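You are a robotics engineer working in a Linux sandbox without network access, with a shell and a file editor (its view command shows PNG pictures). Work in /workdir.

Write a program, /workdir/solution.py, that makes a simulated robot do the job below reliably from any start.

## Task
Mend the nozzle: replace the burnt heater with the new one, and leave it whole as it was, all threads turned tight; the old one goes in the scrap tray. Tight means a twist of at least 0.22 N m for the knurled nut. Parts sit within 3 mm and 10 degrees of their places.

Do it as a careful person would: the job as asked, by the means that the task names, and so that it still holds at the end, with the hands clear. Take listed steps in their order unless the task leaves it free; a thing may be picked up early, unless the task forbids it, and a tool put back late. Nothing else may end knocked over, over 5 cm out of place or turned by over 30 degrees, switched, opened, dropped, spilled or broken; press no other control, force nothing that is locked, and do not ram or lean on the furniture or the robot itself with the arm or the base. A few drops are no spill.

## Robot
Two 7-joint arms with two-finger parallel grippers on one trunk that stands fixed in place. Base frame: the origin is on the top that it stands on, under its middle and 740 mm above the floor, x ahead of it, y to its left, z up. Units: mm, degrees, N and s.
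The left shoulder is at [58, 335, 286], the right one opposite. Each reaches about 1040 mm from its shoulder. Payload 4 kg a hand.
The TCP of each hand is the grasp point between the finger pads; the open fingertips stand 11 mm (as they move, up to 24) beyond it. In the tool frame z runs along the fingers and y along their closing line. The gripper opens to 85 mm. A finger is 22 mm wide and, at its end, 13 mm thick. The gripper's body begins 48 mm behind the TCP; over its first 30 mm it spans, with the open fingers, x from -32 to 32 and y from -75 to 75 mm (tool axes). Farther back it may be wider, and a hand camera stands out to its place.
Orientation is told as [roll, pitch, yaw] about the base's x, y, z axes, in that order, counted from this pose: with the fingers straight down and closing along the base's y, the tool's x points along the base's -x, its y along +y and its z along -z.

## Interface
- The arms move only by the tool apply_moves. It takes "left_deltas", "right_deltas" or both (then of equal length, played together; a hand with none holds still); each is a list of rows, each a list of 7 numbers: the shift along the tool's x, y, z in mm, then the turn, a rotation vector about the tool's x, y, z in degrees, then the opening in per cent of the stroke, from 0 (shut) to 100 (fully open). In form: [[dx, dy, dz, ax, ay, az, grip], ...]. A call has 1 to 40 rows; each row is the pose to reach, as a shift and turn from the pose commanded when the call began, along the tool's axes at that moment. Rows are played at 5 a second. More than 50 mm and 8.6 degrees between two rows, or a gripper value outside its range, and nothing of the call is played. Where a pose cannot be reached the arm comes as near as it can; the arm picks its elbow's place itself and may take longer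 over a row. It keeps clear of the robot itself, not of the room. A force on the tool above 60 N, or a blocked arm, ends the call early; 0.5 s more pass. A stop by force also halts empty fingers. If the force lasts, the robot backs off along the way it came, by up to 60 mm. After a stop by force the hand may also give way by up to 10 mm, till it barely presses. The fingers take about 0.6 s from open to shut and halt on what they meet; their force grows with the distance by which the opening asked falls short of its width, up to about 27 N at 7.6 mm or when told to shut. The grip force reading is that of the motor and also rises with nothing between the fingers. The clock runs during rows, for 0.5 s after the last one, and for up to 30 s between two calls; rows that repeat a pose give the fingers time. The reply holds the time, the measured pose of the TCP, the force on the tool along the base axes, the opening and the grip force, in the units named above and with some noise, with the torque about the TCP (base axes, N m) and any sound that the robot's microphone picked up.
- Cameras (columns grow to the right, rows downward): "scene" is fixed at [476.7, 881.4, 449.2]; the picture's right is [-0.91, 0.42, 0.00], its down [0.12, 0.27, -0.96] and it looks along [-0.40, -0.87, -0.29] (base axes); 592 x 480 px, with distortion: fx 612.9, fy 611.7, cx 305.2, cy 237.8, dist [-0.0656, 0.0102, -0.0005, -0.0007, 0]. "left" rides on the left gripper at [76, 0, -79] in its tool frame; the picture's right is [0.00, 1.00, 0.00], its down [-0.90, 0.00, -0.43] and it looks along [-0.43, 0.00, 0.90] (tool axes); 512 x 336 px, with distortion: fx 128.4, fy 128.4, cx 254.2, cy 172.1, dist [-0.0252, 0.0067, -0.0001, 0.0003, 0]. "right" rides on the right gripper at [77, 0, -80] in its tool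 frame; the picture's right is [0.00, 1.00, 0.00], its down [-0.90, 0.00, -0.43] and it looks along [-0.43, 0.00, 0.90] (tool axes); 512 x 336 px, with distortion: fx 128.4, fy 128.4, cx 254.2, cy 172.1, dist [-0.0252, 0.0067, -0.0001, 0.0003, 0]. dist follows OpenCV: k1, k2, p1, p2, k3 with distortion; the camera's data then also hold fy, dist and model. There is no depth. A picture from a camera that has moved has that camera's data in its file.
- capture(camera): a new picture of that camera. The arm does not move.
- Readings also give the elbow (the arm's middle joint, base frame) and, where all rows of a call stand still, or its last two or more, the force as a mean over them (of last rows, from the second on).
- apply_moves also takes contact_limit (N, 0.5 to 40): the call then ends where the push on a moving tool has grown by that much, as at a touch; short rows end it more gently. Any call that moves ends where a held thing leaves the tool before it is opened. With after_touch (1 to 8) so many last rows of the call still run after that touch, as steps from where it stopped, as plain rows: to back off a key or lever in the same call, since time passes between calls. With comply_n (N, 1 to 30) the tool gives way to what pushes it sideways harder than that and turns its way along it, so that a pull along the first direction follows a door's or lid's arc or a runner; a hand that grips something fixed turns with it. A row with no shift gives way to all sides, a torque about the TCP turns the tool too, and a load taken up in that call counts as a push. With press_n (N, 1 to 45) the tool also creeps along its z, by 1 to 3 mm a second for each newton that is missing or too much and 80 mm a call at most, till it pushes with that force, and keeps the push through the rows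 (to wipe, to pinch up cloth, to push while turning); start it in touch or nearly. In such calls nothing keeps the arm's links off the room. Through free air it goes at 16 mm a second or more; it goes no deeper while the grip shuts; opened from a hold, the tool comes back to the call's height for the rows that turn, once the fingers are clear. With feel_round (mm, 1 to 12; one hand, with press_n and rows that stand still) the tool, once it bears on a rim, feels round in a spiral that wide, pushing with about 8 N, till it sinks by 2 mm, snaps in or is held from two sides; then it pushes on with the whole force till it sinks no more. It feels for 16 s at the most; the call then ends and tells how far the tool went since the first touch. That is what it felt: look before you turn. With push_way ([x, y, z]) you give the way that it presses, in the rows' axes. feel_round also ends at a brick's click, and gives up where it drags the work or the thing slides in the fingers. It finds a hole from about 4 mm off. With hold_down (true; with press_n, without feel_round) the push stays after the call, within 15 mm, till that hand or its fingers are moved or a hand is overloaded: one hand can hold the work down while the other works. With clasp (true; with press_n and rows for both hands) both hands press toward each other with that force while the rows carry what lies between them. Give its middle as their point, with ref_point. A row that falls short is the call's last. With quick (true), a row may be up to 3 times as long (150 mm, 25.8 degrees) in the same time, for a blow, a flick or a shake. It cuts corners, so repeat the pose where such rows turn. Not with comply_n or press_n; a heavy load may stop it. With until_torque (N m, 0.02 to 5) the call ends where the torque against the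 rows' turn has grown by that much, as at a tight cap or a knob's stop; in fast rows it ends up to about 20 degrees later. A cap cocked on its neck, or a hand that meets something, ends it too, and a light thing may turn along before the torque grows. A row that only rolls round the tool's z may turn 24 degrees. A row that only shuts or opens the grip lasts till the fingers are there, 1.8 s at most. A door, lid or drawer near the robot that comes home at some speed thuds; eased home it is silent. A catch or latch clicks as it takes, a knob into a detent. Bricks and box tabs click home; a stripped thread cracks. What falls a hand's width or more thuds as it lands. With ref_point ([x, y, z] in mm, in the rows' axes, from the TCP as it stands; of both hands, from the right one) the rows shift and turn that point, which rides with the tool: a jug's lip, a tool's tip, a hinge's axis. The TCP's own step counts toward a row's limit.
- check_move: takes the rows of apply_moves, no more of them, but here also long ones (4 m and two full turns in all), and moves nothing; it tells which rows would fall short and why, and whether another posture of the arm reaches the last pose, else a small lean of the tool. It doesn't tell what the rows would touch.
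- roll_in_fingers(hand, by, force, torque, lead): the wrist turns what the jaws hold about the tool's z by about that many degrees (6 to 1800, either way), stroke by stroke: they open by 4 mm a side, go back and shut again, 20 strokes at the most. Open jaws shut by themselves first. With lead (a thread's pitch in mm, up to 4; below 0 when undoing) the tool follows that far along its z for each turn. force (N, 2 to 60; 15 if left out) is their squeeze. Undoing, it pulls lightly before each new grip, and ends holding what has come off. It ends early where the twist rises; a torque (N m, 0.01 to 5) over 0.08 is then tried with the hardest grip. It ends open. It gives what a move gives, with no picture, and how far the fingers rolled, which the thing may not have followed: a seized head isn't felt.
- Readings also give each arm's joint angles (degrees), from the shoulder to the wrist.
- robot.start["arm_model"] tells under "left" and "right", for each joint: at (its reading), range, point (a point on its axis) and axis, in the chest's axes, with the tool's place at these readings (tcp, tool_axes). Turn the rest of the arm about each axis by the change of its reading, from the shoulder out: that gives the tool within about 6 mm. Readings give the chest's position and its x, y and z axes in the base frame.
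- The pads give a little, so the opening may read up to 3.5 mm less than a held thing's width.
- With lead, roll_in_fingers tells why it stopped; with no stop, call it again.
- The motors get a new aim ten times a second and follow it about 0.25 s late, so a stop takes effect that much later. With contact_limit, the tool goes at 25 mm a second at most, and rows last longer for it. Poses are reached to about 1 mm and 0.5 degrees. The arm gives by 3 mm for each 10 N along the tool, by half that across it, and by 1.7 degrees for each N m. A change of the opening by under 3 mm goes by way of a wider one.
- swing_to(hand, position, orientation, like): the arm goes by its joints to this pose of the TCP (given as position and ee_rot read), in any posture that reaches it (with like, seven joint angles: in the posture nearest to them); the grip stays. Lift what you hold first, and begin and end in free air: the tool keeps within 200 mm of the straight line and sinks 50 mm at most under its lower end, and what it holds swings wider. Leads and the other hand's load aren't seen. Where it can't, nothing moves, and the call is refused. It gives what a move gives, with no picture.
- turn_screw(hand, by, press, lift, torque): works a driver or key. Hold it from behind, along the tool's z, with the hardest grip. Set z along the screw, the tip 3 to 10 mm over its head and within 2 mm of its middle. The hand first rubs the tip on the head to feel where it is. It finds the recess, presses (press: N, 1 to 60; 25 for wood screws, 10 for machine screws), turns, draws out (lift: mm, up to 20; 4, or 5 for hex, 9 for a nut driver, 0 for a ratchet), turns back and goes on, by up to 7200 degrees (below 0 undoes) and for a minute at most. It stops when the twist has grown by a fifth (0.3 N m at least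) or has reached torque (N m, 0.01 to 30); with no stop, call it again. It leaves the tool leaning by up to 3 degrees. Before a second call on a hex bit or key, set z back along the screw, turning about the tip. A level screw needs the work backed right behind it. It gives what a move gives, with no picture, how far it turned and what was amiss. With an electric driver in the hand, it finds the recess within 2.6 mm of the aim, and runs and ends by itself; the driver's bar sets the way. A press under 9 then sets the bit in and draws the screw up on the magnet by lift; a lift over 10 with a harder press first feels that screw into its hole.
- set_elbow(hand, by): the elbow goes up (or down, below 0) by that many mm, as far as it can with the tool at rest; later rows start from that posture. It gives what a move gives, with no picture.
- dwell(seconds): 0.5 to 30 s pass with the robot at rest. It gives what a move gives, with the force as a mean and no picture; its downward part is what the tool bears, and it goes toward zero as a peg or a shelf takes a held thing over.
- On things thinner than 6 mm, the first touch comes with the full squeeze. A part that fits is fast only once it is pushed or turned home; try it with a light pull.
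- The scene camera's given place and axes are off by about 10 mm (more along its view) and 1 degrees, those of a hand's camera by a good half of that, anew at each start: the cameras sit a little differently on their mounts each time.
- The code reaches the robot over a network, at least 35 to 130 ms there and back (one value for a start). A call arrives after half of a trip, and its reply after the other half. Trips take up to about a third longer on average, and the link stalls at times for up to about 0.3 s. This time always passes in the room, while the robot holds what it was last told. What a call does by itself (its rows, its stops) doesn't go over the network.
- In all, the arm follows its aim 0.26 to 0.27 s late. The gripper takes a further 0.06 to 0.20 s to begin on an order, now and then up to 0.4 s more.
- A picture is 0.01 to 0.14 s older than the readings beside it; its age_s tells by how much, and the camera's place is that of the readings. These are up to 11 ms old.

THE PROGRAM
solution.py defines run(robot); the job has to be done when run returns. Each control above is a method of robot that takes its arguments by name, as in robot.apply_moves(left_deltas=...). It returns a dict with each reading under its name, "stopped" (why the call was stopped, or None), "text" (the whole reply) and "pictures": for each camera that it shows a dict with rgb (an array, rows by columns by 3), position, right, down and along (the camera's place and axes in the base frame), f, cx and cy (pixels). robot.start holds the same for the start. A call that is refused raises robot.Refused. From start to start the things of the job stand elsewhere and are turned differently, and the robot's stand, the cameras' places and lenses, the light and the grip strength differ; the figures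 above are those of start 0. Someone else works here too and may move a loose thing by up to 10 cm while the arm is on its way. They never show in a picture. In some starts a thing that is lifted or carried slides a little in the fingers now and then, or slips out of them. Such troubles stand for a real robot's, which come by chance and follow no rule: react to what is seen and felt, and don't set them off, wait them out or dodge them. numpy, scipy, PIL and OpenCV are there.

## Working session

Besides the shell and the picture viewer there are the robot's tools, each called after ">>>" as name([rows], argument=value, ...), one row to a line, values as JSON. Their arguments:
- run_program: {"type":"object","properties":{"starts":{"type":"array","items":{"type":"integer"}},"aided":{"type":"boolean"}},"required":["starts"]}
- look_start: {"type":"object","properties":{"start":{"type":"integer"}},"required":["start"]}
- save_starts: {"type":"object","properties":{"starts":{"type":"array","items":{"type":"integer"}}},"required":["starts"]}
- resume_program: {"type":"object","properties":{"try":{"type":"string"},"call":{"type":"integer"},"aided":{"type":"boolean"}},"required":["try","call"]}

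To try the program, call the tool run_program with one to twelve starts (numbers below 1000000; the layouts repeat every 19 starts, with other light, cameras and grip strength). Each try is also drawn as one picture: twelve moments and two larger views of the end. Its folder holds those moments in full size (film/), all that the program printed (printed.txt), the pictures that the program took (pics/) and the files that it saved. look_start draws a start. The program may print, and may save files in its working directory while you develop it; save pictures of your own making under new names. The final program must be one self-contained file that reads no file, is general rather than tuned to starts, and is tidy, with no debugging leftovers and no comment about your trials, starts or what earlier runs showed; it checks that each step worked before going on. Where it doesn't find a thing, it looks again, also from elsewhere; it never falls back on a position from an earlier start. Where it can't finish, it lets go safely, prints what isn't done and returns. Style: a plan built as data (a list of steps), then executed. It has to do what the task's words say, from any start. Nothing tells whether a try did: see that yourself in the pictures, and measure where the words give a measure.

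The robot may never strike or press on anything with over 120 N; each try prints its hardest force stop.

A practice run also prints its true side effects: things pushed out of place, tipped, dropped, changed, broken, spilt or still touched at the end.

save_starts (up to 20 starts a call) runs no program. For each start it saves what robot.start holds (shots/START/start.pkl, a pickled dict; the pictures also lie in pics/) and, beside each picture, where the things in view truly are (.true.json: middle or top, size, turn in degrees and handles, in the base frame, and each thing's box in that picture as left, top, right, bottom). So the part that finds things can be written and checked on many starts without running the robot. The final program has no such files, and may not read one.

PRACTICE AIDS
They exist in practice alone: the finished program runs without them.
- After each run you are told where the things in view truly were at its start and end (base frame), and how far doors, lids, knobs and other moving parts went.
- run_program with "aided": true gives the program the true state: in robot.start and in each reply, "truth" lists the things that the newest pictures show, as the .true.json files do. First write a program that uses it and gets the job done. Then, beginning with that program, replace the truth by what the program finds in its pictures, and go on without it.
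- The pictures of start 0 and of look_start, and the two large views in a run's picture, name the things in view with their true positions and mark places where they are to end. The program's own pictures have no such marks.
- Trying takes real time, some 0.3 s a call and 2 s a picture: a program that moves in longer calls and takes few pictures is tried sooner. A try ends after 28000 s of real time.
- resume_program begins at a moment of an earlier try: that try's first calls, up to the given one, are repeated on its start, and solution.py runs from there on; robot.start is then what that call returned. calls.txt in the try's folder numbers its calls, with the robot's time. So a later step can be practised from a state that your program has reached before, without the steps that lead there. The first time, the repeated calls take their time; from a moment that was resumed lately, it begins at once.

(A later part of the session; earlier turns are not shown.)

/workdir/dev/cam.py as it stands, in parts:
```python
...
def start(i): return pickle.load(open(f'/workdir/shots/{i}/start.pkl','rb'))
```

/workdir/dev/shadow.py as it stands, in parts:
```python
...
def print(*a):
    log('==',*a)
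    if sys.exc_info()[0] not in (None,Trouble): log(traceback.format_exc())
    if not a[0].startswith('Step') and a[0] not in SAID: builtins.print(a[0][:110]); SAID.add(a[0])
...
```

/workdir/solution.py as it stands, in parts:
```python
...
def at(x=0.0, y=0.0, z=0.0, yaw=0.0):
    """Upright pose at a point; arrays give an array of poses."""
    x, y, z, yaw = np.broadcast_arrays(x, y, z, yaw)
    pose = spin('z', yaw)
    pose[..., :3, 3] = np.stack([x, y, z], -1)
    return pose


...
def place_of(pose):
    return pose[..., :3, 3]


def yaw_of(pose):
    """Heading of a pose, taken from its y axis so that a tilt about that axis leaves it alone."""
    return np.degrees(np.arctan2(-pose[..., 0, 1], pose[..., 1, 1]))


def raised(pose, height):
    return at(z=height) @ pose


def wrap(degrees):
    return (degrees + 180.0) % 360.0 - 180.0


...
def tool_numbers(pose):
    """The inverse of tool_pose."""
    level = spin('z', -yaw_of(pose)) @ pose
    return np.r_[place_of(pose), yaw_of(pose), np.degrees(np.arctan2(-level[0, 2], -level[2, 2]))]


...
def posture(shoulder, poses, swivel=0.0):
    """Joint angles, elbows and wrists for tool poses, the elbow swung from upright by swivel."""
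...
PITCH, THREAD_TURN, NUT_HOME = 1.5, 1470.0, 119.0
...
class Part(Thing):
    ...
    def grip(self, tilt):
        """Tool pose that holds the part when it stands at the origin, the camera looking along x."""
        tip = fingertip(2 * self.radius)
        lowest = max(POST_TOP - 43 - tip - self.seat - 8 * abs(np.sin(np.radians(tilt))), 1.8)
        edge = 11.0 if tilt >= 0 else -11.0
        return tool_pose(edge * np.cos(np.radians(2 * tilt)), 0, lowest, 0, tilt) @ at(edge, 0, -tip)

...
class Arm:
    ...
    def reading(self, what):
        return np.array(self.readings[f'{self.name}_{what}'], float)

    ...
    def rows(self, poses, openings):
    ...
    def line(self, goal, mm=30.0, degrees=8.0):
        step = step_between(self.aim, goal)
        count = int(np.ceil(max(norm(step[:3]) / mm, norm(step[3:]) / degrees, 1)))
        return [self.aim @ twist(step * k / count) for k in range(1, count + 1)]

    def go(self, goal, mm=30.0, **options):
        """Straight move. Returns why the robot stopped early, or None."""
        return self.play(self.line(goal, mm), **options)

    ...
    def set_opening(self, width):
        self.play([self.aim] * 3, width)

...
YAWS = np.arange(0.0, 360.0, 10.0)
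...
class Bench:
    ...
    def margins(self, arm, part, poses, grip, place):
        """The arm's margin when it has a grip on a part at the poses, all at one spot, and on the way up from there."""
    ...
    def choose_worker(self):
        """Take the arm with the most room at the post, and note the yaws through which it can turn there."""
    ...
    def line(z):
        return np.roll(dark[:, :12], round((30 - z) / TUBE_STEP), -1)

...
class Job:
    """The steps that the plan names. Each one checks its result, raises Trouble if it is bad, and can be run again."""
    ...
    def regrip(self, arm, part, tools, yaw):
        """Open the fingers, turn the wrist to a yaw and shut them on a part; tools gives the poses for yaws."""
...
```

View /tmp/last.png

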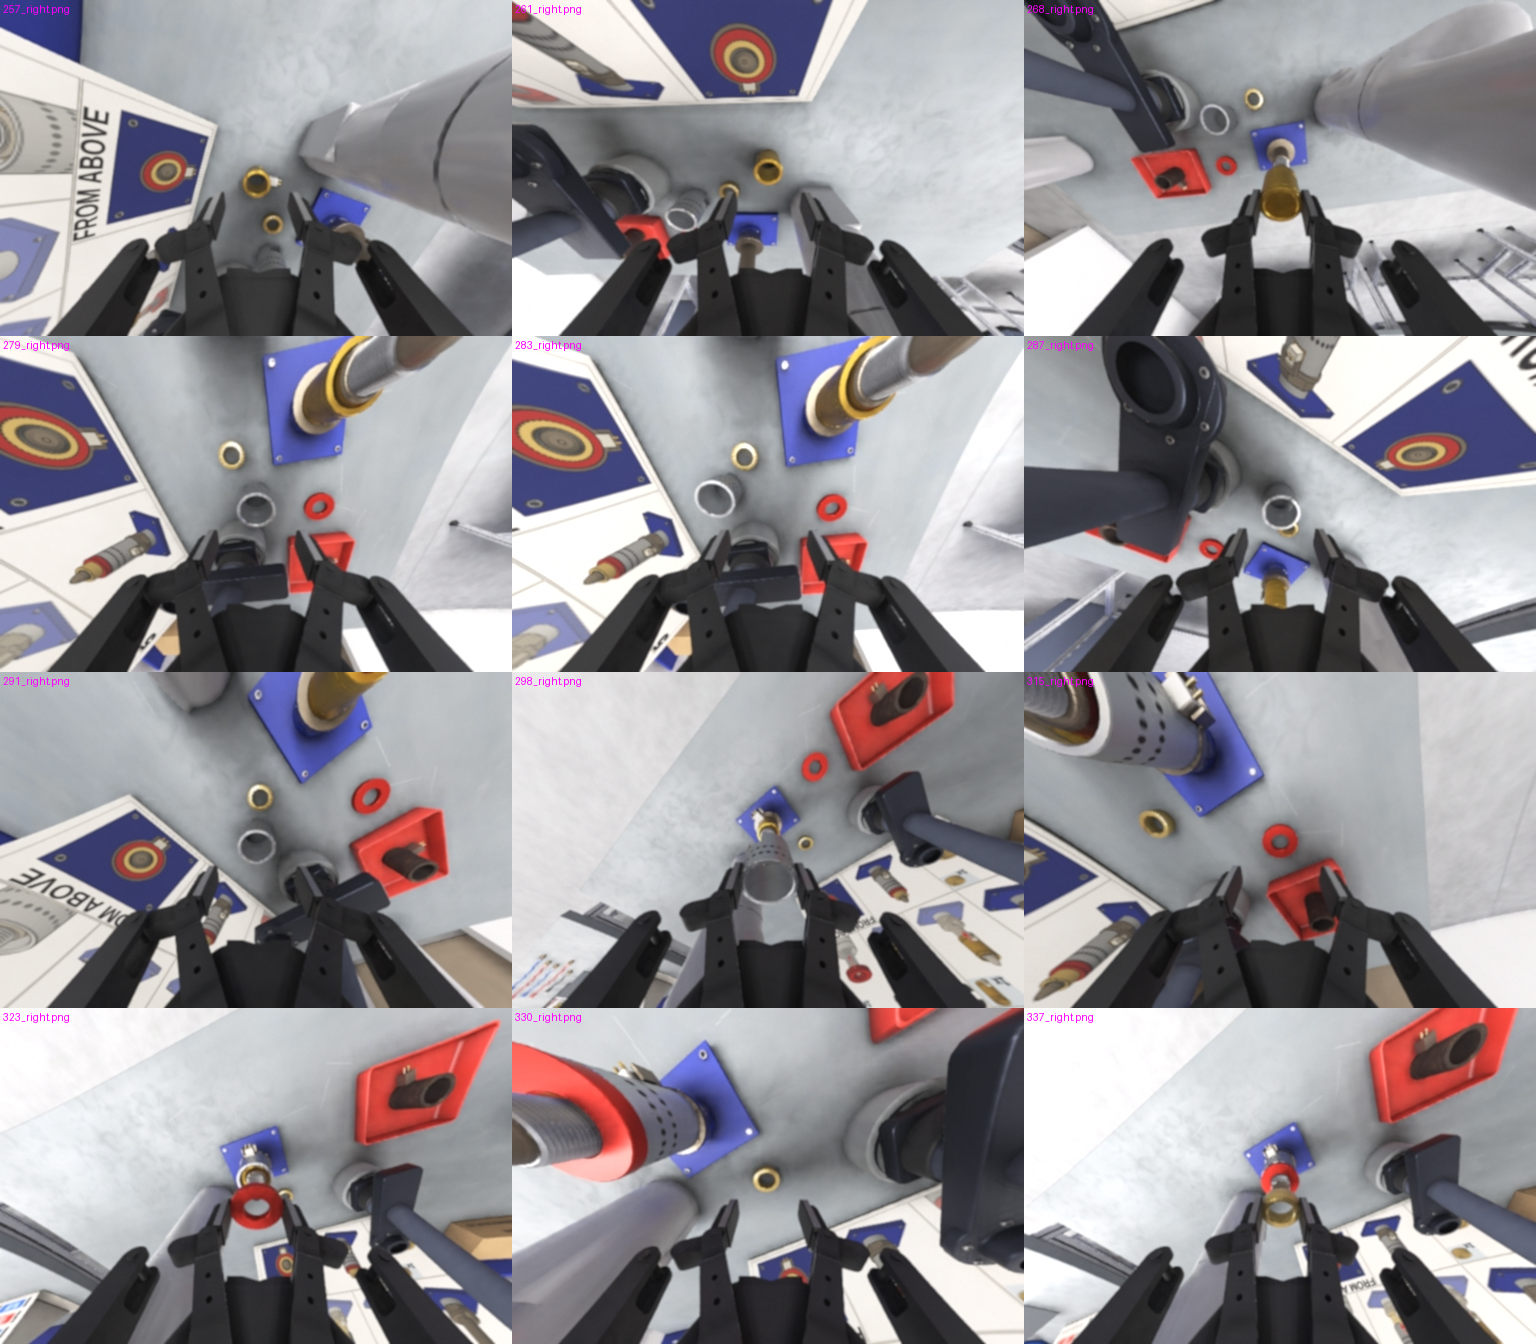

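View /workdir/runs/056_start260/film.png

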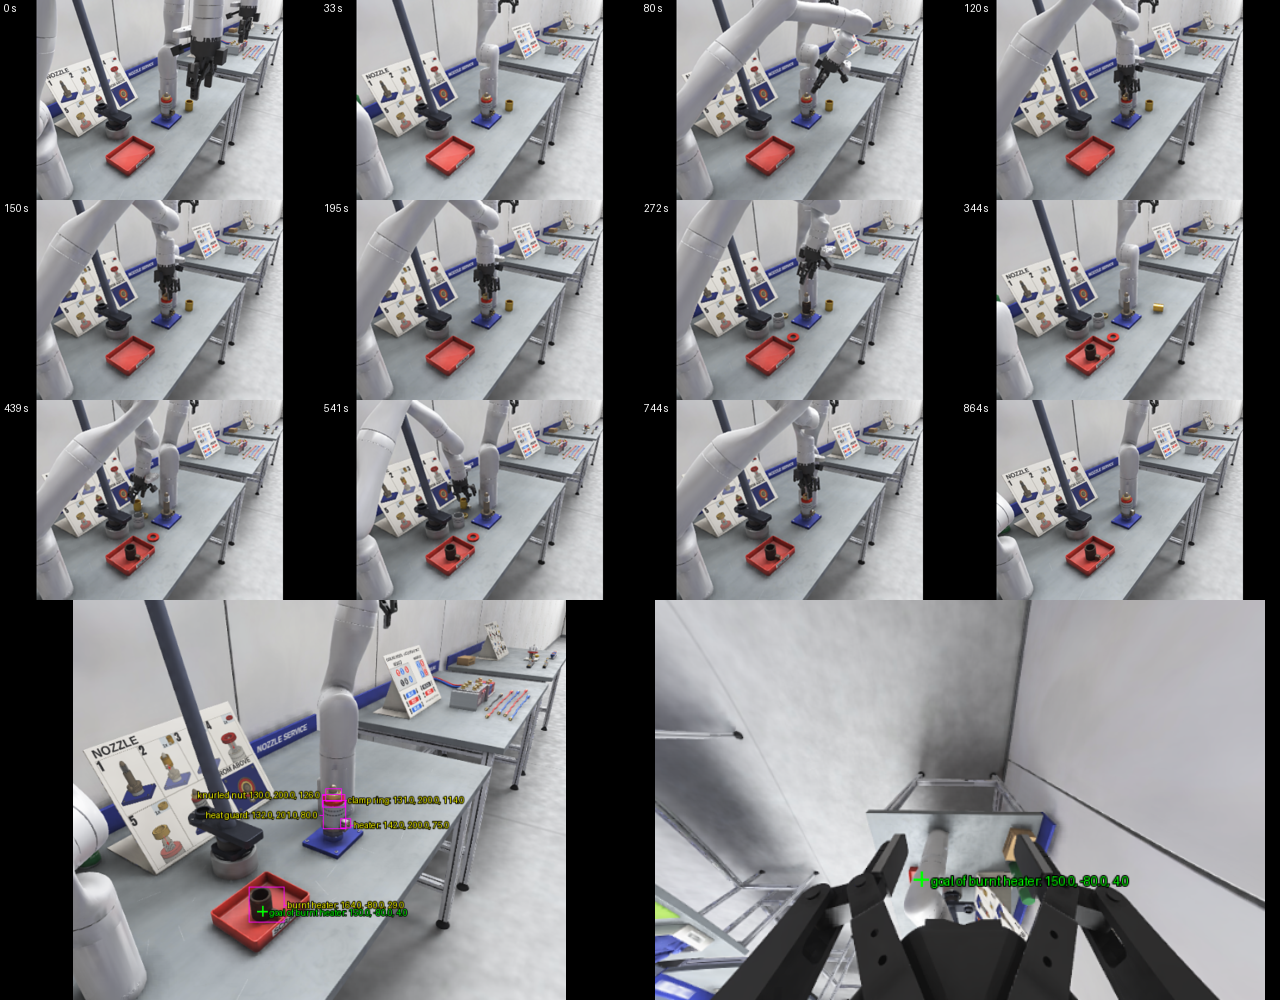

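```bash
cd /workdir && cat dev/p9.py; cat dev/shadow.py | head -60; cat src/c_things.py | sed -n 1,135p
```

```text
def gt(J):
    J.eyes.look_afresh(J.bench.worker.name); t=SPY.truth.get('heat guard'); h=SPY.truth.get('burnt heater')
    return t and f"guard {t['centre']} yaw {wrap(t['yaw']-90-yaw_of(J.bench.post)):.0f} tilt {t.get('tilt')} heater {h and round(wrap(h['yaw']-90-yaw_of(J.bench.post)))}"
hook(Job,'turn_guard',lambda s,r,b,a,seat,d:f'{d:.0f} -> {r:.1f} '+str(gt(s)))
def trial(J,d):
    B=J.bench; g=B.things['guard']; arm=B.worker; mid=B.work_yaws.mean(); log('TRIAL',d,gt(J))
    g.pose=B.seat(g); g.place='post'
    J.pick(g,Move(0,arm,spin('z',mid-d/2-yaw_of(g.pose))@g.grip(0),g.pose,'post'))
    arm.hold=arm.hold@at(yaw=-d)
    J.put(Move(0,arm,np.linalg.inv(arm.hold),B.seat(g),'post')); log('END',d,gt(J))
PLAN[9:]=[('t%d'%d,trial,d) for d in (-60,12,-27,60)]+[('w',Job.withdraw)]
PATIENCE=1


TN={'nut':'knurled nut','ring':'clamp ring','guard':'heat guard','burnt heater':'burnt heater','new heater':'heater','scrap tray':'scrap tray','leaflet':'leaflet','nozzle':'knurled nut'}
SPY=None
np.set_printoptions(suppress=True,precision=1,linewidth=200)
def true_pose(t,th):
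    if th.name=='scrap tray': return at(*t.get('top',t.get('centre'))[:2],0,t['yaw'])
    if th.name=='leaflet': return at(*t['centre'][:2],0,t['yaw'])@at(0,-96.5,0)
    if th.name=='nozzle': return at(*t['centre'][:2],0,t['yaw']-90)
    return at(*t['centre'],t['yaw']-90)@at(-11.5*(th.key=='plug'),0,-th.height/2)
def err(th,pose):
    t=SPY.truth.get(TN[th.name])
    if pose is None or t is None: return f'{th.name} pose={None if pose is None else np.r_[place_of(pose),yaw_of(pose)]} truth={t}'
    if 20<t.get('tilt',0) or pose[2,2]<0.8: return f'{th.name} FALLEN mid={th.middle(pose)} axis={pose[:3,2].round(2).tolist()} truth={t}'
    P=true_pose(t,th); return f'{th.name} at {place_of(pose)} err {place_of(pose-P)} yaw {wrap(yaw_of(pose)-yaw_of(P)):.1f} tilt {np.degrees(np.arccos(min(pose[2,2],1))):.1f}/{t.get("tilt")}'
def hook(cls,name,after=None,before=None):
    f=getattr(cls,name)
    def g(s,*a,**k):
        b=before(s,*a) if before else None; t=time.time(); r=f(s,*a,**k)
        if after: log(name,after(s,r,b,*a),'%.1fs'%(time.time()-t))
        return r
    setattr(cls,name,g)
_rating=rating; RAT=[]
def rating(*a,**k):
    r=_rating(*a,**k); RAT.append(round(float(r),2)); return r
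def rats():
    r=list(RAT); RAT.clear(); return r
def tag(s,cam):
    B=s.bench; SPY.tag=dict(things={n:(p.place,p.pose,p.lost,getattr(p,'tumbled',0)) for n,p in B.things.items()},mounts=dict(s.mounts),hold={a.name:(a.part.name,a.hold) for a in B.arms if a.part},fresh=not s.views,why=[f.function for f in inspect.stack()[2:6]])
import inspect,sys,traceback
hook(Eyes,'look',before=tag)
hook(Eyes,'locate',lambda s,r,b,th,*a:f'{(th.name+' lost') if th.lost else err(th,th.pose)} {th.place} glimpse={r} {rats()}')
hook(Eyes,'confirm',lambda s,r,b,th:f'{r} {err(th,th.pose)} moved {place_of(th.pose-b)} {rats()}',lambda s,th:th.pose)
hook(Eyes,'measure_nozzle',lambda s,r,b,c:f"{err(s.bench.things['nozzle'],s.bench.post)}")
hook(Eyes,'calibrate',lambda s,r,b,c,*a:f"{c} mount {step_between(np.eye(4),s.mounts.get(c,np.eye(4)))} {rats()}")
hook(Eyes,'check_hold',lambda s,r,b,a:f'{err(a.part,a.pose@a.hold)} change {step_between(b,a.hold)} {rats()}',lambda s,a:a.hold.copy())
hook(Eyes,'with_plug',lambda s,r,b,p,*pose:f'{r[1]} {err(p,r[0])}')
hook(Eyes,'lying_guard',lambda s,r,b,p,a:f'{r[0]:.2f} mid {p.middle(r[1])} axis {r[1][:3,2].round(2).tolist()}')
hook(Job,'feel_for_fork',lambda *a:'ok')
hook(Job,'feel_for_slot',lambda *a:'ok')
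hook(Job,'turn_to_stop',lambda s,r,b,a,seat,d:f'{d:.0f} {r} above {(a.pose@a.hold)[2,3]-seat[2,3]:.1f}')
hook(Job,'lower',lambda s,r,b,a,g:f'{a.part.name} above {r:.1f}')
hook(Job,'stroke',lambda s,r,b,*a:f'undone {s.undone:.0f} {bool(r)}')
hook(Bench,'choose_worker',lambda s,r,b:f'{s.worker.name} {s.work_yaws[[0,-1]]}')
for n in('next_move','move_from_hand'): hook(Bench,n,lambda s,r,b,*a:f'{r.arm.name} {r.place} score {r.score:.0f} put {tool_numbers(r.goal@r.grip)}')
def print(*a):
    log('==',*a)
    if sys.exc_info()[0] not in (None,Trouble): log(traceback.format_exc())
    if not a[0].startswith('Step') and a[0] not in SAID: builtins.print(a[0][:110]); SAID.add(a[0])
SAID=set(); RESUME=None; STEP=[0]; STATES=open('states.pkl','wb')
def getstate(J):
    B=J.bench
    return dict(call=SPY.calls,step=STEP[0],things={n:(p.place,p.pose,p.lost,getattr(p,'tumbled',0),getattr(p,'seated',0)) for n,p in B.things.items()},mounts=J.eyes.mounts,worker=B.worker and B.worker.name,yaws=B.work_yaws,nut=J.undone,arms={a.name:(a.aim,a.opening,a.part and a.part.name,a.hold) for a in J.arms})
def setstate(J,S):
    B=J.bench
    for n,v in S['things'].items(): p=B.things[n]; p.place,p.pose,p.lost,p.tumbled,p.seated=(*v,v[0]=='post')[:5]
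    J.eyes.mounts=S['mounts']; B.work_yaws=S['yaws']; J.undone=S['nut']
    for a in J.arms:
        if a.name==S['worker']: B.worker=a
        if a.name in S['arms']: a.aim,a.opening,n,a.hold=S['arms'][a.name]; a.part=B.things.get(n)


# ---------------------------------------------------------------- the things of the job

POST_TOP = 152.0
PLATE, TRAY, TRAY_FLOOR = (50.0, 60.0, 12.0), (75.0, 60.0, 30.0), 4.0
PLUG_REACH = 44.0
HOLE_ROWS, SLOT_PLAY, KEY_HEIGHT = (35.5, 47.0), 33.0, 26.0
PITCH, THREAD_TURN, NUT_HOME = 1.5, 1470.0, 119.0


class Thing:
    """A thing on the bench: how it looks, how it may rest, the solids to keep clear of, and where it is."""

    def __init__(self, name, model, shape, place='bench', clarity=0.3):
        self.name, self.model, self.shape, self.place = name, model, shape, place
        self.clarity = clarity  # the least rating at which it counts as seen
        self.stances = at(yaw=np.arange(0, 360, 15))
        self.pose, self.lost = None, True

    @property
    def fallen(self):
        return self.pose is not None and bool(self.pose[2, 2] < 0.5)

    def middle(self, pose):
        body = self.model.prisms[0]
        return place_of(pose @ body.pose @ at(z=body.height / 2))


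def nozzle():
    """The post on its blue plate, x towards the fork that takes the heater's plug."""
    plate = (-PLATE[0], -PLATE[1], 0), PLATE
    flange, fork = drum(at(), 29, 0, 50), block(at(), (0, -14, 42), (42, 14, 66))
    stack = [drum(at(), 25.5, 50, 118), drum(at(), 18.5, 119, 135), drum(at(), 11, 135, POST_TOP)]
    model = Model([box_prism(*plate, 'blue'), round_prism(25.8, 110, 118.6, 'red', 36)], [flange, fork] + stack)
    return Thing('nozzle', model, [block(at(), *plate), flange, fork, drum(at(), 15, 0, POST_TOP)], 'post')


def scrap_tray():
    x, y, z = TRAY
    walls = [block(at(yaw=turn), (long - 4, -short, 0), (long, short, z))
             for turn, long, short in ((0, x, y), (90, y, x), (180, x, y), (270, y, x))]
    return Thing('scrap tray', Model([box_prism((-x, -y, 0), TRAY, 'red')], []), walls)


def leaflet():
    """The leaning board with its blue picture, and the stores behind it; the origin is mid-foot, y points back."""
    face = spin('x', 62)
    model = Model([box_prism((65, 18, 0), (188, 125, 0), 'blue', face),
                   box_prism((-210, 0, 0), (210, 297, 0), 'white', face, 9)], [])
    shape = [block(face, (-216, 0, -40), (216, 306, 6)), block(at(), (-216, 0, 0), (216, 200, 10)),
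             block(at(), (-600, 150, 0), (600, 500, 270))]
    return Thing('leaflet', model, shape, clarity=0.21)


class Part(Thing):
    """A round part that fits over the post. Its pose is the middle of its foot, x towards its plug or slot."""

    def __init__(self, name, radius, bore, height, seat, colour, key='', plug_colour='', place='post'):
        rim = height - 1.2  # the edges are rounded
        self.radius, self.height, self.seat, self.key = radius, height, seat, key
        if colour:
            top = [round_prism(bore, rim, rim, '', 20)]
        else:  # bare steel shows by its bright rim
            top = [round_prism(bore, rim, rim, 'dark'), round_prism(radius - 0.2, rim, rim, 'white')]
        bottom = [prism._replace(pose=self.end_over_end(at()) @ prism.pose) for prism in top]
        model = Model([round_prism(radius - 0.2, 0, rim, colour), *top, *bottom], [])
        plug = [block(at(), (0, -8, 3), (PLUG_REACH, 8, 19))] * (key == 'plug')
        super().__init__(name, model, [drum(at(), radius, 0, height)] + plug, place, 0.3 if colour else 0.4)
        self.plug_colour, self.seated, self.tumbled = plug_colour, place == 'post', False
        self.leeway = 6.0 if key == 'plug' or name == 'nut' else 11.0  # less than the height of its lowest catch
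        self.reach = PLUG_REACH if plug else radius
        self.stances = np.array([at(), *(self.lying(at(yaw=yaw)) for yaw in range(0, 180, 15) if colour)])

    def lying(self, spot):
        """The pose of the part on its side at a spot, its top towards the spot's x."""
        return spot @ at(z=self.radius) @ spin('y', 90) @ at(z=-self.height / 2)

    def opening(self, grip=FINGERS_DOWN):
        """How wide the fingers open to come round the part for a grip; less so where it may lie close to something."""
        span = self.height if abs(grip[2, 1]) > 0.5 else 2 * self.radius
        return span + (14 if self.fallen or self.tumbled else 22)

    def balls(self, pose):
        """Balls that cover the part at a pose."""
        around = [(x * self.radius / 2, y * self.radius / 2, z) for x in (-1, 1) for y in (-1, 1)
                  for z in (6, self.height - 6)]
        points = around + [(PLUG_REACH - 10, 0, 10)] * (self.key == 'plug')
        return np.c_[carry(pose, points), np.full(len(points), 12.0)]

    def plug_face(self, pose):
        """Model of that face of the plug which looks up at a pose."""
        face = max(at(z=11) @ spin('x', (0, 90, 180, 270)), key=lambda face: (pose @ face)[2, 2])
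        return Model([box_prism((22, -8, 8), (37, 8, 8), self.plug_colour, face, 5)], [drum(at(), 21.5, 0, 50)])

    def end_over_end(self, pose):
        return pose @ at(z=self.height) @ spin('x', 180)

    def grip(self, tilt):
        """Tool pose that holds the part when it stands at the origin, the camera looking along x."""
        tip = fingertip(2 * self.radius)
        lowest = max(POST_TOP - 43 - tip - self.seat - 8 * abs(np.sin(np.radians(tilt))), 1.8)
        edge = 11.0 if tilt >= 0 else -11.0
        return tool_pose(edge * np.cos(np.radians(2 * tilt)), 0, lowest, 0, tilt) @ at(edge, 0, -tip)

    def fallen_frame(self):
        """Upright frame in which a quarter turn about y, from x to z, brings the fallen part nearer to standing."""
        x, y, _ = self.pose[:3, 0 if self.pose[2, 2] < -0.5 else 2]
        return at(*self.middle(self.pose), np.degrees(np.arctan2(y, x)))

    def fallen_grip(self, turn, tilt):
        """Tool pose, in the frame of the fallen part, that holds it across near its upper end, or else by both ends."""
        from_end, beyond = min(13, self.height / 2), 8
        if turn % 180 and self.pose[2, 2] > -0.5:
            from_end, beyond = self.height / 2, 18 - self.radius
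        point = place_of(self.pose @ at(z=from_end if self.pose[2, 2] < -0.5 else self.height - from_end))
        tool = tool_pose(*point, yaw_of(self.fallen_frame()) + turn, tilt) @ at(z=beyond - fingertip(2 * self.radius))
        return np.linalg.inv(self.pose) @ tool

    def stance_after(self, turn):
        """The pose of the fallen part when it has been turned by 0 or 90 degrees and rests at the origin."""
        stance = spin('y', -turn) @ np.linalg.inv(self.fallen_frame()) @ self.pose
        return raised(stance, self.height / 2 if abs(stance[2, 2]) > 0.5 else self.radius)


def things_of_the_job():
    things = [nozzle(), scrap_tray(), leaflet(),
              Part('nut', 18.5, 12.6, 15.0, NUT_HOME + PITCH * THREAD_TURN / 360, 'yellow'),
              Part('ring', 26.0, 12.6, 9.0, 110.0, 'red'),
              Part('guard', 26.0, 21.8, 60.0, 50.0, '', 'slot'),
              Part('burnt heater', 20.5, 15.5, 50.0, 50.0, 'black', 'plug'),
              Part('new heater', 20.5, 15.5, 50.0, 50.0, 'yellow', 'plug', 'white', 'bench')]
    return {thing.name: thing for thing in things}
```

```bash
cd /workdir && mkdir -p dev/src_v10 && cp src/*.py dev/src_v10/ && cat > dev/p10.py <<'EOF'

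np.set_printoptions(suppress=True,precision=1,linewidth=200)
def st(a,tag=''):
    q,el,_=posture(a.shoulder,a.pose)
    print(tag,'pose',tool_numbers(a.pose),'q',a.reading('joint angles'),'elbow',a.reading('elbow'),'model q',q,'model elbow',el,'w',a.width)
def chk(a,poses,tag,opening=None):
    t=a.robot.check_move(**a.rows(poses,a.opening if opening is None else opening))['text']
    print('CHECK',tag,t[:520])
def run(robot):
    try: robot.start['arm_model']
    except KeyError:
        robot.start['arm_model']={n:{'point':[[58,s*335,0]]} for n,s in (('left',1),('right',-1))}
    J=Job(robot); B=J.bench; a,o=J.arms
    T=B.things
    T['nozzle'].pose=at(170,-250,0,-180); T['scrap tray'].pose=at(150,30,0,-93); T['leaflet'].pose=at(383,-387,0,-87)@at(0,-96.5,0)
    for n in('nozzle','scrap tray','leaflet'): T[n].lost=False
    B.choose_worker(); print(B.worker.name,B.work_yaws,B.work_yaws.mean())
    g=T['guard']; a.opening=a.width
    st(a,'start'); st(o,'other')
    c=place_of(a.pose)
    tools=lambda yaws: at(c[0],c[1],50,yaws)@g.grip(0)
    print('margins',dict(zip(YAWS,B.margins(a,T['nut'],at(170,-250,NUT_HOME,YAWS),T['nut'].grip(0),'post').round())))
    now=B.work_yaws.mean()+wrap(yaw_of(a.aim)-B.work_yaws.mean())
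    chk(a,tools(np.arange(now,B.work_yaws[0]-30,-8)),f'down from {now:.0f} by 8')
    chk(a,tools(np.arange(now,B.work_yaws[-1]+40,8)),f'up from {now:.0f} by 8')
    try: J.regrip(a,g,tools,B.work_yaws.mean()-9)
    except Trouble as t: print(t)
    print(a.readings['text'][:900]); st(a,'after regrip')
    a.set_opening(74); st(a,'open')
    chk(a,a.line(raised(a.aim,70),10),'up')
    print(a.go(raised(a.aim,70),10)); print(a.readings['text'][:500]); st(a,'after up')
    chk(a,a.line(raised(a.aim,70),10),'up2')
    for by in (150,-60):
        try:
            r=robot.set_elbow(hand='left',by=by); a.readings.update(r); print(r['text'][:300]); st(a,f'elbow {by}')
            chk(a,a.line(raised(a.aim,70),10),'up3')
        except robot.Refused as e: print('refused',e)
EOF
cat src/*.py dev/p10.py > solution.py
```

```text
(no output)
```

>>> resume_program(try="056_start261", call=202)

```text
start 261: the program crashed; ended at 520 s after 2 calls; force stops 0; side effects: none; picture: runs/057_start261/film.png
truly, at the start (base frame, mm): heater middle [135.0, -548.0, 25.0], turned -22.0 degrees; heat guard middle [170.0, -250.0, 80.0], turned -90.0 degrees; clamp ring middle [170.0, -250.0, 115.0], turned -90.0 degrees; knurled nut middle [170.0, -250.0, 126.0], turned -90.0 degrees; burnt heater middle [158.0, -250.0, 75.0], turned -90.0 degrees; scrap tray top [150.0, 30.0, 4.0], turned -93.0 degrees; resin remover can middle [595.0, 130.0, 91.0], turned -78.0 degrees; leaflet middle [383.0, -387.0, 133.0], turned -87.0 degrees; small spares carton middle [580.0, 270.0, 28.0], turned -97.0 degrees
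truly, at the end (base frame, mm): heater middle [158.0, -250.0, 75.0], turned -89.0 degrees; heat guard middle [171.0, -251.0, 80.0], turned -90.0 degrees; scrap tray top [150.0, 30.0, 4.0], turned -93.0 degrees; leaflet middle [383.0, -387.0, 133.0], turned -87.0 degrees; scrap tray middle [150.0, 30.0, 15.0], turned -93.0 degrees
w 85.2
margins {np.float64(0.0): np.float64(-5.0), np.float64(10.0): np.float64(-16.0), np.float64(20.0): np.float64(-22.0), np.float64(30.0): np.float64(-23.0), np.float64(40.0): np.float64(-22.0), np.float64(50.0): np.float64(-23.0), np.float64(60.0): np.float64(-18.0), np.float64(70.0): np.float64(-8.0), np.float64(80.0): np.float64(4.0), np.float64(90.0): np.float64(10.0), np.float64(100.0): np.float64(4.0), np.float64(110.0): np.float64(-2.0), np.float64(120.0): np.float64(-5.0), np.float64(130.0): np.float64(-6.0), np.float64(140.0): np.float64(-3.0), np.float64(150.0): np.float64(2.0), np.float64(160.0): np.float64(9.0), np.float64(170.0): np.float64(18.0), np.float64(180.0): np.float64(27.0), np.float64(190.0): np.float64(22.0), np.float64(200.0): np.float64(19.0), np.float64(210.0): np.float64(17.0), np.float64(220.0): np.float64(17.0), np.float64(230.0): np.float64(19.0), np.float64(240.0): np.float64(21.0), np.float64(250.0): np.float64(1.0), np.float64(260.0): np.float64(-19.0), np.float64(270.0): np.float64(-39.0), np.float64(280.0): np.float64(-59.0), np.float64(290.0): np.float64(-41.0), np.float64(300.0): np.float64(-21.0), np.float64(310.0): np.float64(-6.0), np.float64(320.0): np.float64(-3.0), np.float64(330.0): np.float64(2.0), np.float64(340.0): np.float64(9.0), np.float64(350.0): np.float64(5.0)}
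CHECK down from 340 by 8 left hand would fall short: row 14, 15, 16, 17, 18, 19, 20, 21, 22, 23, 24, 25, 26, 27 (row 14: joint 7 at its end (1 is at the shoulder); short by 0.0 mm and 8.0 degrees; another posture of the arm reaches the last pose)
Traceback (most recent call last):
  File "solution.py", line 1742, in run
    chk(a,tools(np.arange(now,B.work_yaws[-1]+40,8)),f'up from {now:.0f} by 8')
    ~~~^^^^^^^^^^^^^^^^^^^^^^^^^^^^^^^^^^^^^^^^^^^^^^^^^^^^^^^^^^^^^^^^^^^^^^^^
  File "solution.py", line 1724, in chk
    t=a.robot.check_move(**a.rows(poses,a.opening if opening is None else opening))['text']
      ~~~~~~~~~~~~~~~~~~^^^^^^^^^^^^^^^^^^^^^^^^^^^^^^^^^^^^^^^^^^^^^^^^^^^^^^^^^^^
Refused: the rows must be a list of 1 to 40 entries
```

```bash
cd /workdir && cp dev/final_v3.py solution.py
```

```text
(no output)
```

```bash
cd /workdir && head -8 runs/057_start261/printed.txt | cut -c1-400
```

```text
left [160. 170. 180. 190. 200. 210. 220. 230. 240.] 200.0
start pose [ 170.5 -250.6  108.8  -19.6   -0.7] q [ 58.4  56.5 -46.8  69.4  41.1  69.8  94.4] elbow [249.3  33.9 521.4] model q [ 79.5  47.9   0.   70.6   0.6  61.1 119.8] model elbow [116.9  22.9 568.1] w 74.4
other pose [ -28.6 -670.   450.2   89.9   -0. ] q [-93.5   5.5  13.1  74.5  -1.3 100.2  16.3] elbow [  51.7 -370.3  702. ] model q [-104.6    5.7   -0.    74.2   -0.   100.1   14.5] model elbow [  49.6 -370.6  704.6] w 85.2
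margins {np.float64(0.0): np.float64(-5.0), np.float64(10.0): np.float64(-16.0), np.float64(20.0): np.float64(-22.0), np.float64(30.0): np.float64(-23.0), np.float64(40.0): np.float64(-22.0), np.float64(50.0): np.float64(-23.0), np.float64(60.0): np.float64(-18.0), np.float64(70.0): np.float64(-8.0), np.float64(80.0): np.float64(4.0), np.float64(90.0): np.float64(10.0), np.float64(100.0): np.float
CHECK down from 340 by 8 left hand would fall short: row 14, 15, 16, 17, 18, 19, 20, 21, 22, 23, 24, 25, 26, 27 (row 14: joint 7 at its end (1 is at the shoulder); short by 0.0 mm and 8.0 degrees; another posture of the arm reaches the last pose)
Traceback (most recent call last):
```

```bash
cd /workdir && python - <<'EOF'
s=open('dev/p10.py').read()
s=s.replace("    chk(a,tools(np.arange(now,B.work_yaws[-1]+40,8)),f'up from {now:.0f} by 8')\n","")
s=s.replace("    print('margins',dict(zip(YAWS,B.margins(a,T['nut'],at(170,-250,NUT_HOME,YAWS),T['nut'].grip(0),'post').round())))\n","")
open('dev/p10.py','w').write(s)
EOF
cat src/*.py dev/p10.py > solution.py
```

```text
(no output)
```

>>> resume_program(try="056_start261", call=202)

```text
start 261: the program ran to its end; ended at 530 s after 10 calls; force stops 0; side effects: none; picture: runs/058_start261/film.png
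truly, at the start (base frame, mm): heater middle [135.0, -548.0, 25.0], turned -22.0 degrees; heat guard middle [170.0, -250.0, 80.0], turned -90.0 degrees; clamp ring middle [170.0, -250.0, 115.0], turned -90.0 degrees; knurled nut middle [170.0, -250.0, 126.0], turned -90.0 degrees; burnt heater middle [158.0, -250.0, 75.0], turned -90.0 degrees; scrap tray top [150.0, 30.0, 4.0], turned -93.0 degrees; resin remover can middle [595.0, 130.0, 91.0], turned -78.0 degrees; leaflet middle [383.0, -387.0, 133.0], turned -87.0 degrees; small spares carton middle [580.0, 270.0, 28.0], turned -97.0 degrees
truly, at the end (base frame, mm): heater middle [158.0, -250.0, 75.0], turned -89.0 degrees; heat guard middle [171.0, -251.0, 80.0], turned -90.0 degrees; clamp ring middle [86.0, -143.0, 5.0], turned -100.0 degrees; knurled nut middle [170.0, -131.0, 8.0], turned -57.0 degrees; burnt heater middle [138.0, 32.0, 29.0], turned -91.0 degrees; scrap tray top [150.0, 30.0, 4.0], turned -93.0 degrees; leaflet middle [383.0, -387.0, 133.0], turned -87.0 degrees; scrap tray middle [150.0, 30.0, 15.0], turned -93.0 degrees
s at the shoulder); short by 11.0 mm and 1.0 degrees; another posture of the arm reaches the last pose)
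the arm fell short
time_s: 527.9
left_position: [172.5, -248.4, 132.0]
left_ee_rot: [0.1, 0.0, -116.1]
left_wrist_force: [-0.3, 0.1, 0.3]
left_wrist_torque: [0.02, 0.02, -0.04]
left_grip_width: 74.5
left_finger_force: 0.1
left_joint angles: [52.6, 83.8, -107.1, 67.4, 90.8, 108.1, 175.3]
left_elbow: [326.2, 7.1, 334.4]
left hand out of reach, approached as far as the arm can: row 3 (row 3: joint 7 at its end (1 is at the shoulder); short by 8.0 mm and 0.0 degrees)
right_position: [-28.6, -670.0, 450.2]
right_ee_rot
after up pose [ 172.5 -248.4  132.  -116.1   -0. ] q [  52.6   83.8 -107.1   67.4   90.8  108.1  175.3] elbow [326.2   7.1 334.4] model q [  79.    46.4    0.    69.     0.1   64.6 -143. ] model elbow [118.   30.7 576.1] w 74.5
CHECK up2 left hand would fall short: row 2, 3, 4, 5, 6, 7, 8 (row 2: joint 7 at its end (1 is at the shoulder); short by 6.0 mm and 0.0 degrees; another posture of the arm reaches the last pose)
time_s: 528.9
left_position: [172.3, -248.3, 131.5]
left_ee_rot: [0.0, 0.0, -116.1]
left_wrist_force: [-0.2, -0.2, 0.3]
left_wrist_torque: [0.03, 0.04, 0.02]
left_grip_width: 74.5
left_finger_force: 0.0
left_joint angles: [52.6, 83.8, -107.1, 67.4, 90.8, 108.2, 175.3]
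left_elbow: [324.4, 5.3, 339.1]
elbow 150 pose [ 172.3 -248.3  131.5 -116.1   -0. ] q [  52.6   83.8 -107.1   67.4   90.8  108.2  175.3] elbow [324.4   5.3 339.1] model q [  79.    46.4    0.    69.     0.    64.6 -142.9] model elbow [118.2  30.4 575.8] w 74.5
CHECK up3 left hand would fall short: row 2, 3, 4, 5, 6, 7, 8 (row 2: joint 7 at its end (1 is at the shoulder); short by 6.0 mm and 0.0 degrees; another posture of the arm reaches the last pose)
time_s: 530.2
left_position: [172.0, -248.2, 131.4]
left_ee_rot: [-0.1, 0.0, -116.1]
left_wrist_force: [-0.3, 0.0, 0.5]
left_wrist_torque: [-0.05, 0.04, 0.04]
left_grip_width: 74.5
left_finger_force: 0.1
left_joint angles: [53.6, 86.4, -112.2, 67.5, 95.3, 111.9, 175.3]
left_elbow: [319.3, -1.2, 315.
elbow -60 pose [ 172.  -248.2  131.4 -116.1   -0. ] q [  53.6   86.4 -112.2   67.5   95.3  111.9  175.3] elbow [319.3  -1.2 315.3] model q [  79.    46.5    0.    68.9   -0.1   64.7 -142.9] model elbow [118.3  30.3 575.7] w 74.5
CHECK up3 left hand would fall short: row 2, 3, 4, 5, 6, 7, 8 (row 2: joint 7 at its end (1 is at the shoulder); short by 6.0 mm and 0.0 degrees; another posture of the arm reaches the last pose)
```

```bash
cd /workdir && cp dev/final_v3.py solution.py; cat runs/058_start261/printed.txt | cut -c1-600
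```

```text
left [160. 170. 180. 190. 200. 210. 220. 230. 240.] 200.0
start pose [ 170.5 -250.6  108.8  -19.6   -0.7] q [ 58.4  56.5 -46.8  69.4  41.1  69.8  94.4] elbow [249.3  33.9 521.4] model q [ 79.5  47.9   0.   70.6   0.6  61.1 119.8] model elbow [116.9  22.9 568.1] w 74.4
other pose [ -28.6 -670.   450.2   89.9   -0. ] q [-93.5   5.5  13.1  74.5  -1.3 100.2  16.3] elbow [  51.7 -370.3  702. ] model q [-104.6    5.7   -0.    74.2   -0.   100.1   14.5] model elbow [  49.6 -370.6  704.6] w 85.2
CHECK down from 340 by 8 left hand would fall short: row 14, 15, 16, 17, 18, 19, 20, 21, 22, 23, 24, 25, 26, 27 (row 14: joint 7 at its end (1 is at the shoulder); short by 0.0 mm and 8.0 degrees; another posture of the arm reaches the last pose)
the fingers missed the guard: the arm fell short
time_s: 525.0
left_position: [171.3, -249.3, 108.2]
left_ee_rot: [0.0, 0.0, -116.6]
left_wrist_force: [-0.2, 0.3, -1.2]
left_wrist_torque: [0.04, 0.0, 0.04]
left_grip_width: 65.0
left_finger_force: 0.1
left_joint angles: [53.5, 88.8, -111.9, 68.8, 97.1, 110.8, 175.4]
left_elbow: [321.6, 1.2, 297.8]
left hand out of reach, approached as far as the arm can: row 9 (row 9: joint 7 at its end (1 is at the shoulder); short by 2.0 mm and 16.0 degrees)
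right_position: [-28.6, -670.0, 450.2]
right_ee_rot: [0.0, 0.0, 89.9]
right_wrist_force: [0.1, -1.1, 0.2]
right_wrist_torque: [-0.02, 0.01, -0.04]
right_grip_width: 85.2
right_finger_force: 0.1
right_joint angles: [-93.5, 5.5, 13.1, 74.5, -1.3, 100.2, 16.3]
right_elbow: [51.7, -370.3, 702.0]
left joints allow a turn about the tool's z of: [0.0, -100.0]
chest position: [0.1, -0.2, 285.9]
chest axes: [[1.0, 0.0, 0.0], [0.0, 1.0, 0.0], [0.0, 0.0, 1.0
after regrip pose [ 171.3 -249.3  108.2 -116.6   -0. ] q [  53.5   88.8 -111.9   68.8   97.1  110.8  175.4] elbow [321.6   1.2 297.8] model q [  79.1   48.1    0.    70.3    0.    61.6 -142.5] model elbow [119.1  22.3 567. ] w 65.0
open pose [ 171.3 -249.3  108.1 -116.6   -0. ] q [  53.5   88.8 -111.9   68.8   97.1  110.8  175.4] elbow [321.6   1.2 297.8] model q [  79.1   48.1    0.    70.3    0.    61.6 -142.5] model elbow [119.2  22.3 567. ] w 74.5
CHECK up left hand would fall short: row 4, 5, 6, 7 (row 4: joint 7 at its end (1 is at the shoulder); short by 11.0 mm and 1.0 degrees; another posture of the arm reaches the last pose)
the arm fell short
time_s: 527.9
left_position: [172.5, -248.4, 132.0]
left_ee_rot: [0.1, 0.0, -116.1]
left_wrist_force: [-0.3, 0.1, 0.3]
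left_wrist_torque: [0.02, 0.02, -0.04]
left_grip_width: 74.5
left_finger_force: 0.1
left_joint angles: [52.6, 83.8, -107.1, 67.4, 90.8, 108.1, 175.3]
left_elbow: [326.2, 7.1, 334.4]
left hand out of reach, approached as far as the arm can: row 3 (row 3: joint 7 at its end (1 is at the shoulder); short by 8.0 mm and 0.0 degrees)
right_position: [-28.6, -670.0, 450.2]
right_ee_rot
after up pose [ 172.5 -248.4  132.  -116.1   -0. ] q [  52.6   83.8 -107.1   67.4   90.8  108.1  175.3] elbow [326.2   7.1 334.4] model q [  79.    46.4    0.    69.     0.1   64.6 -143. ] model elbow [118.   30.7 576.1] w 74.5
CHECK up2 left hand would fall short: row 2, 3, 4, 5, 6, 7, 8 (row 2: joint 7 at its end (1 is at the shoulder); short by 6.0 mm and 0.0 degrees; another posture of the arm reaches the last pose)
time_s: 528.9
left_position: [172.3, -248.3, 131.5]
left_ee_rot: [0.0, 0.0, -116.1]
left_wrist_force: [-0.2, -0.2, 0.3]
left_wrist_torque: [0.03, 0.04, 0.02]
left_grip_width: 74.5
left_finger_force: 0.0
left_joint angles: [52.6, 83.8, -107.1, 67.4, 90.8, 108.2, 175.3]
left_elbow: [324.4, 5.3, 339.1]
elbow 150 pose [ 172.3 -248.3  131.5 -116.1   -0. ] q [  52.6   83.8 -107.1   67.4   90.8  108.2  175.3] elbow [324.4   5.3 339.1] model q [  79.    46.4    0.    69.     0.    64.6 -142.9] model elbow [118.2  30.4 575.8] w 74.5
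CHECK up3 left hand would fall short: row 2, 3, 4, 5, 6, 7, 8 (row 2: joint 7 at its end (1 is at the shoulder); short by 6.0 mm and 0.0 degrees; another posture of the arm reaches the last pose)
time_s: 530.2
left_position: [172.0, -248.2, 131.4]
left_ee_rot: [-0.1, 0.0, -116.1]
left_wrist_force: [-0.3, 0.0, 0.5]
left_wrist_torque: [-0.05, 0.04, 0.04]
left_grip_width: 74.5
left_finger_force: 0.1
left_joint angles: [53.6, 86.4, -112.2, 67.5, 95.3, 111.9, 175.3]
left_elbow: [319.3, -1.2, 315.
elbow -60 pose [ 172.  -248.2  131.4 -116.1   -0. ] q [  53.6   86.4 -112.2   67.5   95.3  111.9  175.3] elbow [319.3  -1.2 315.3] model q [  79.    46.5    0.    68.9   -0.1   64.7 -142.9] model elbow [118.3  30.3 575.7] w 74.5
CHECK up3 left hand would fall short: row 2, 3, 4, 5, 6, 7, 8 (row 2: joint 7 at its end (1 is at the shoulder); short by 6.0 mm and 0.0 degrees; another posture of the arm reaches the last pose)
```

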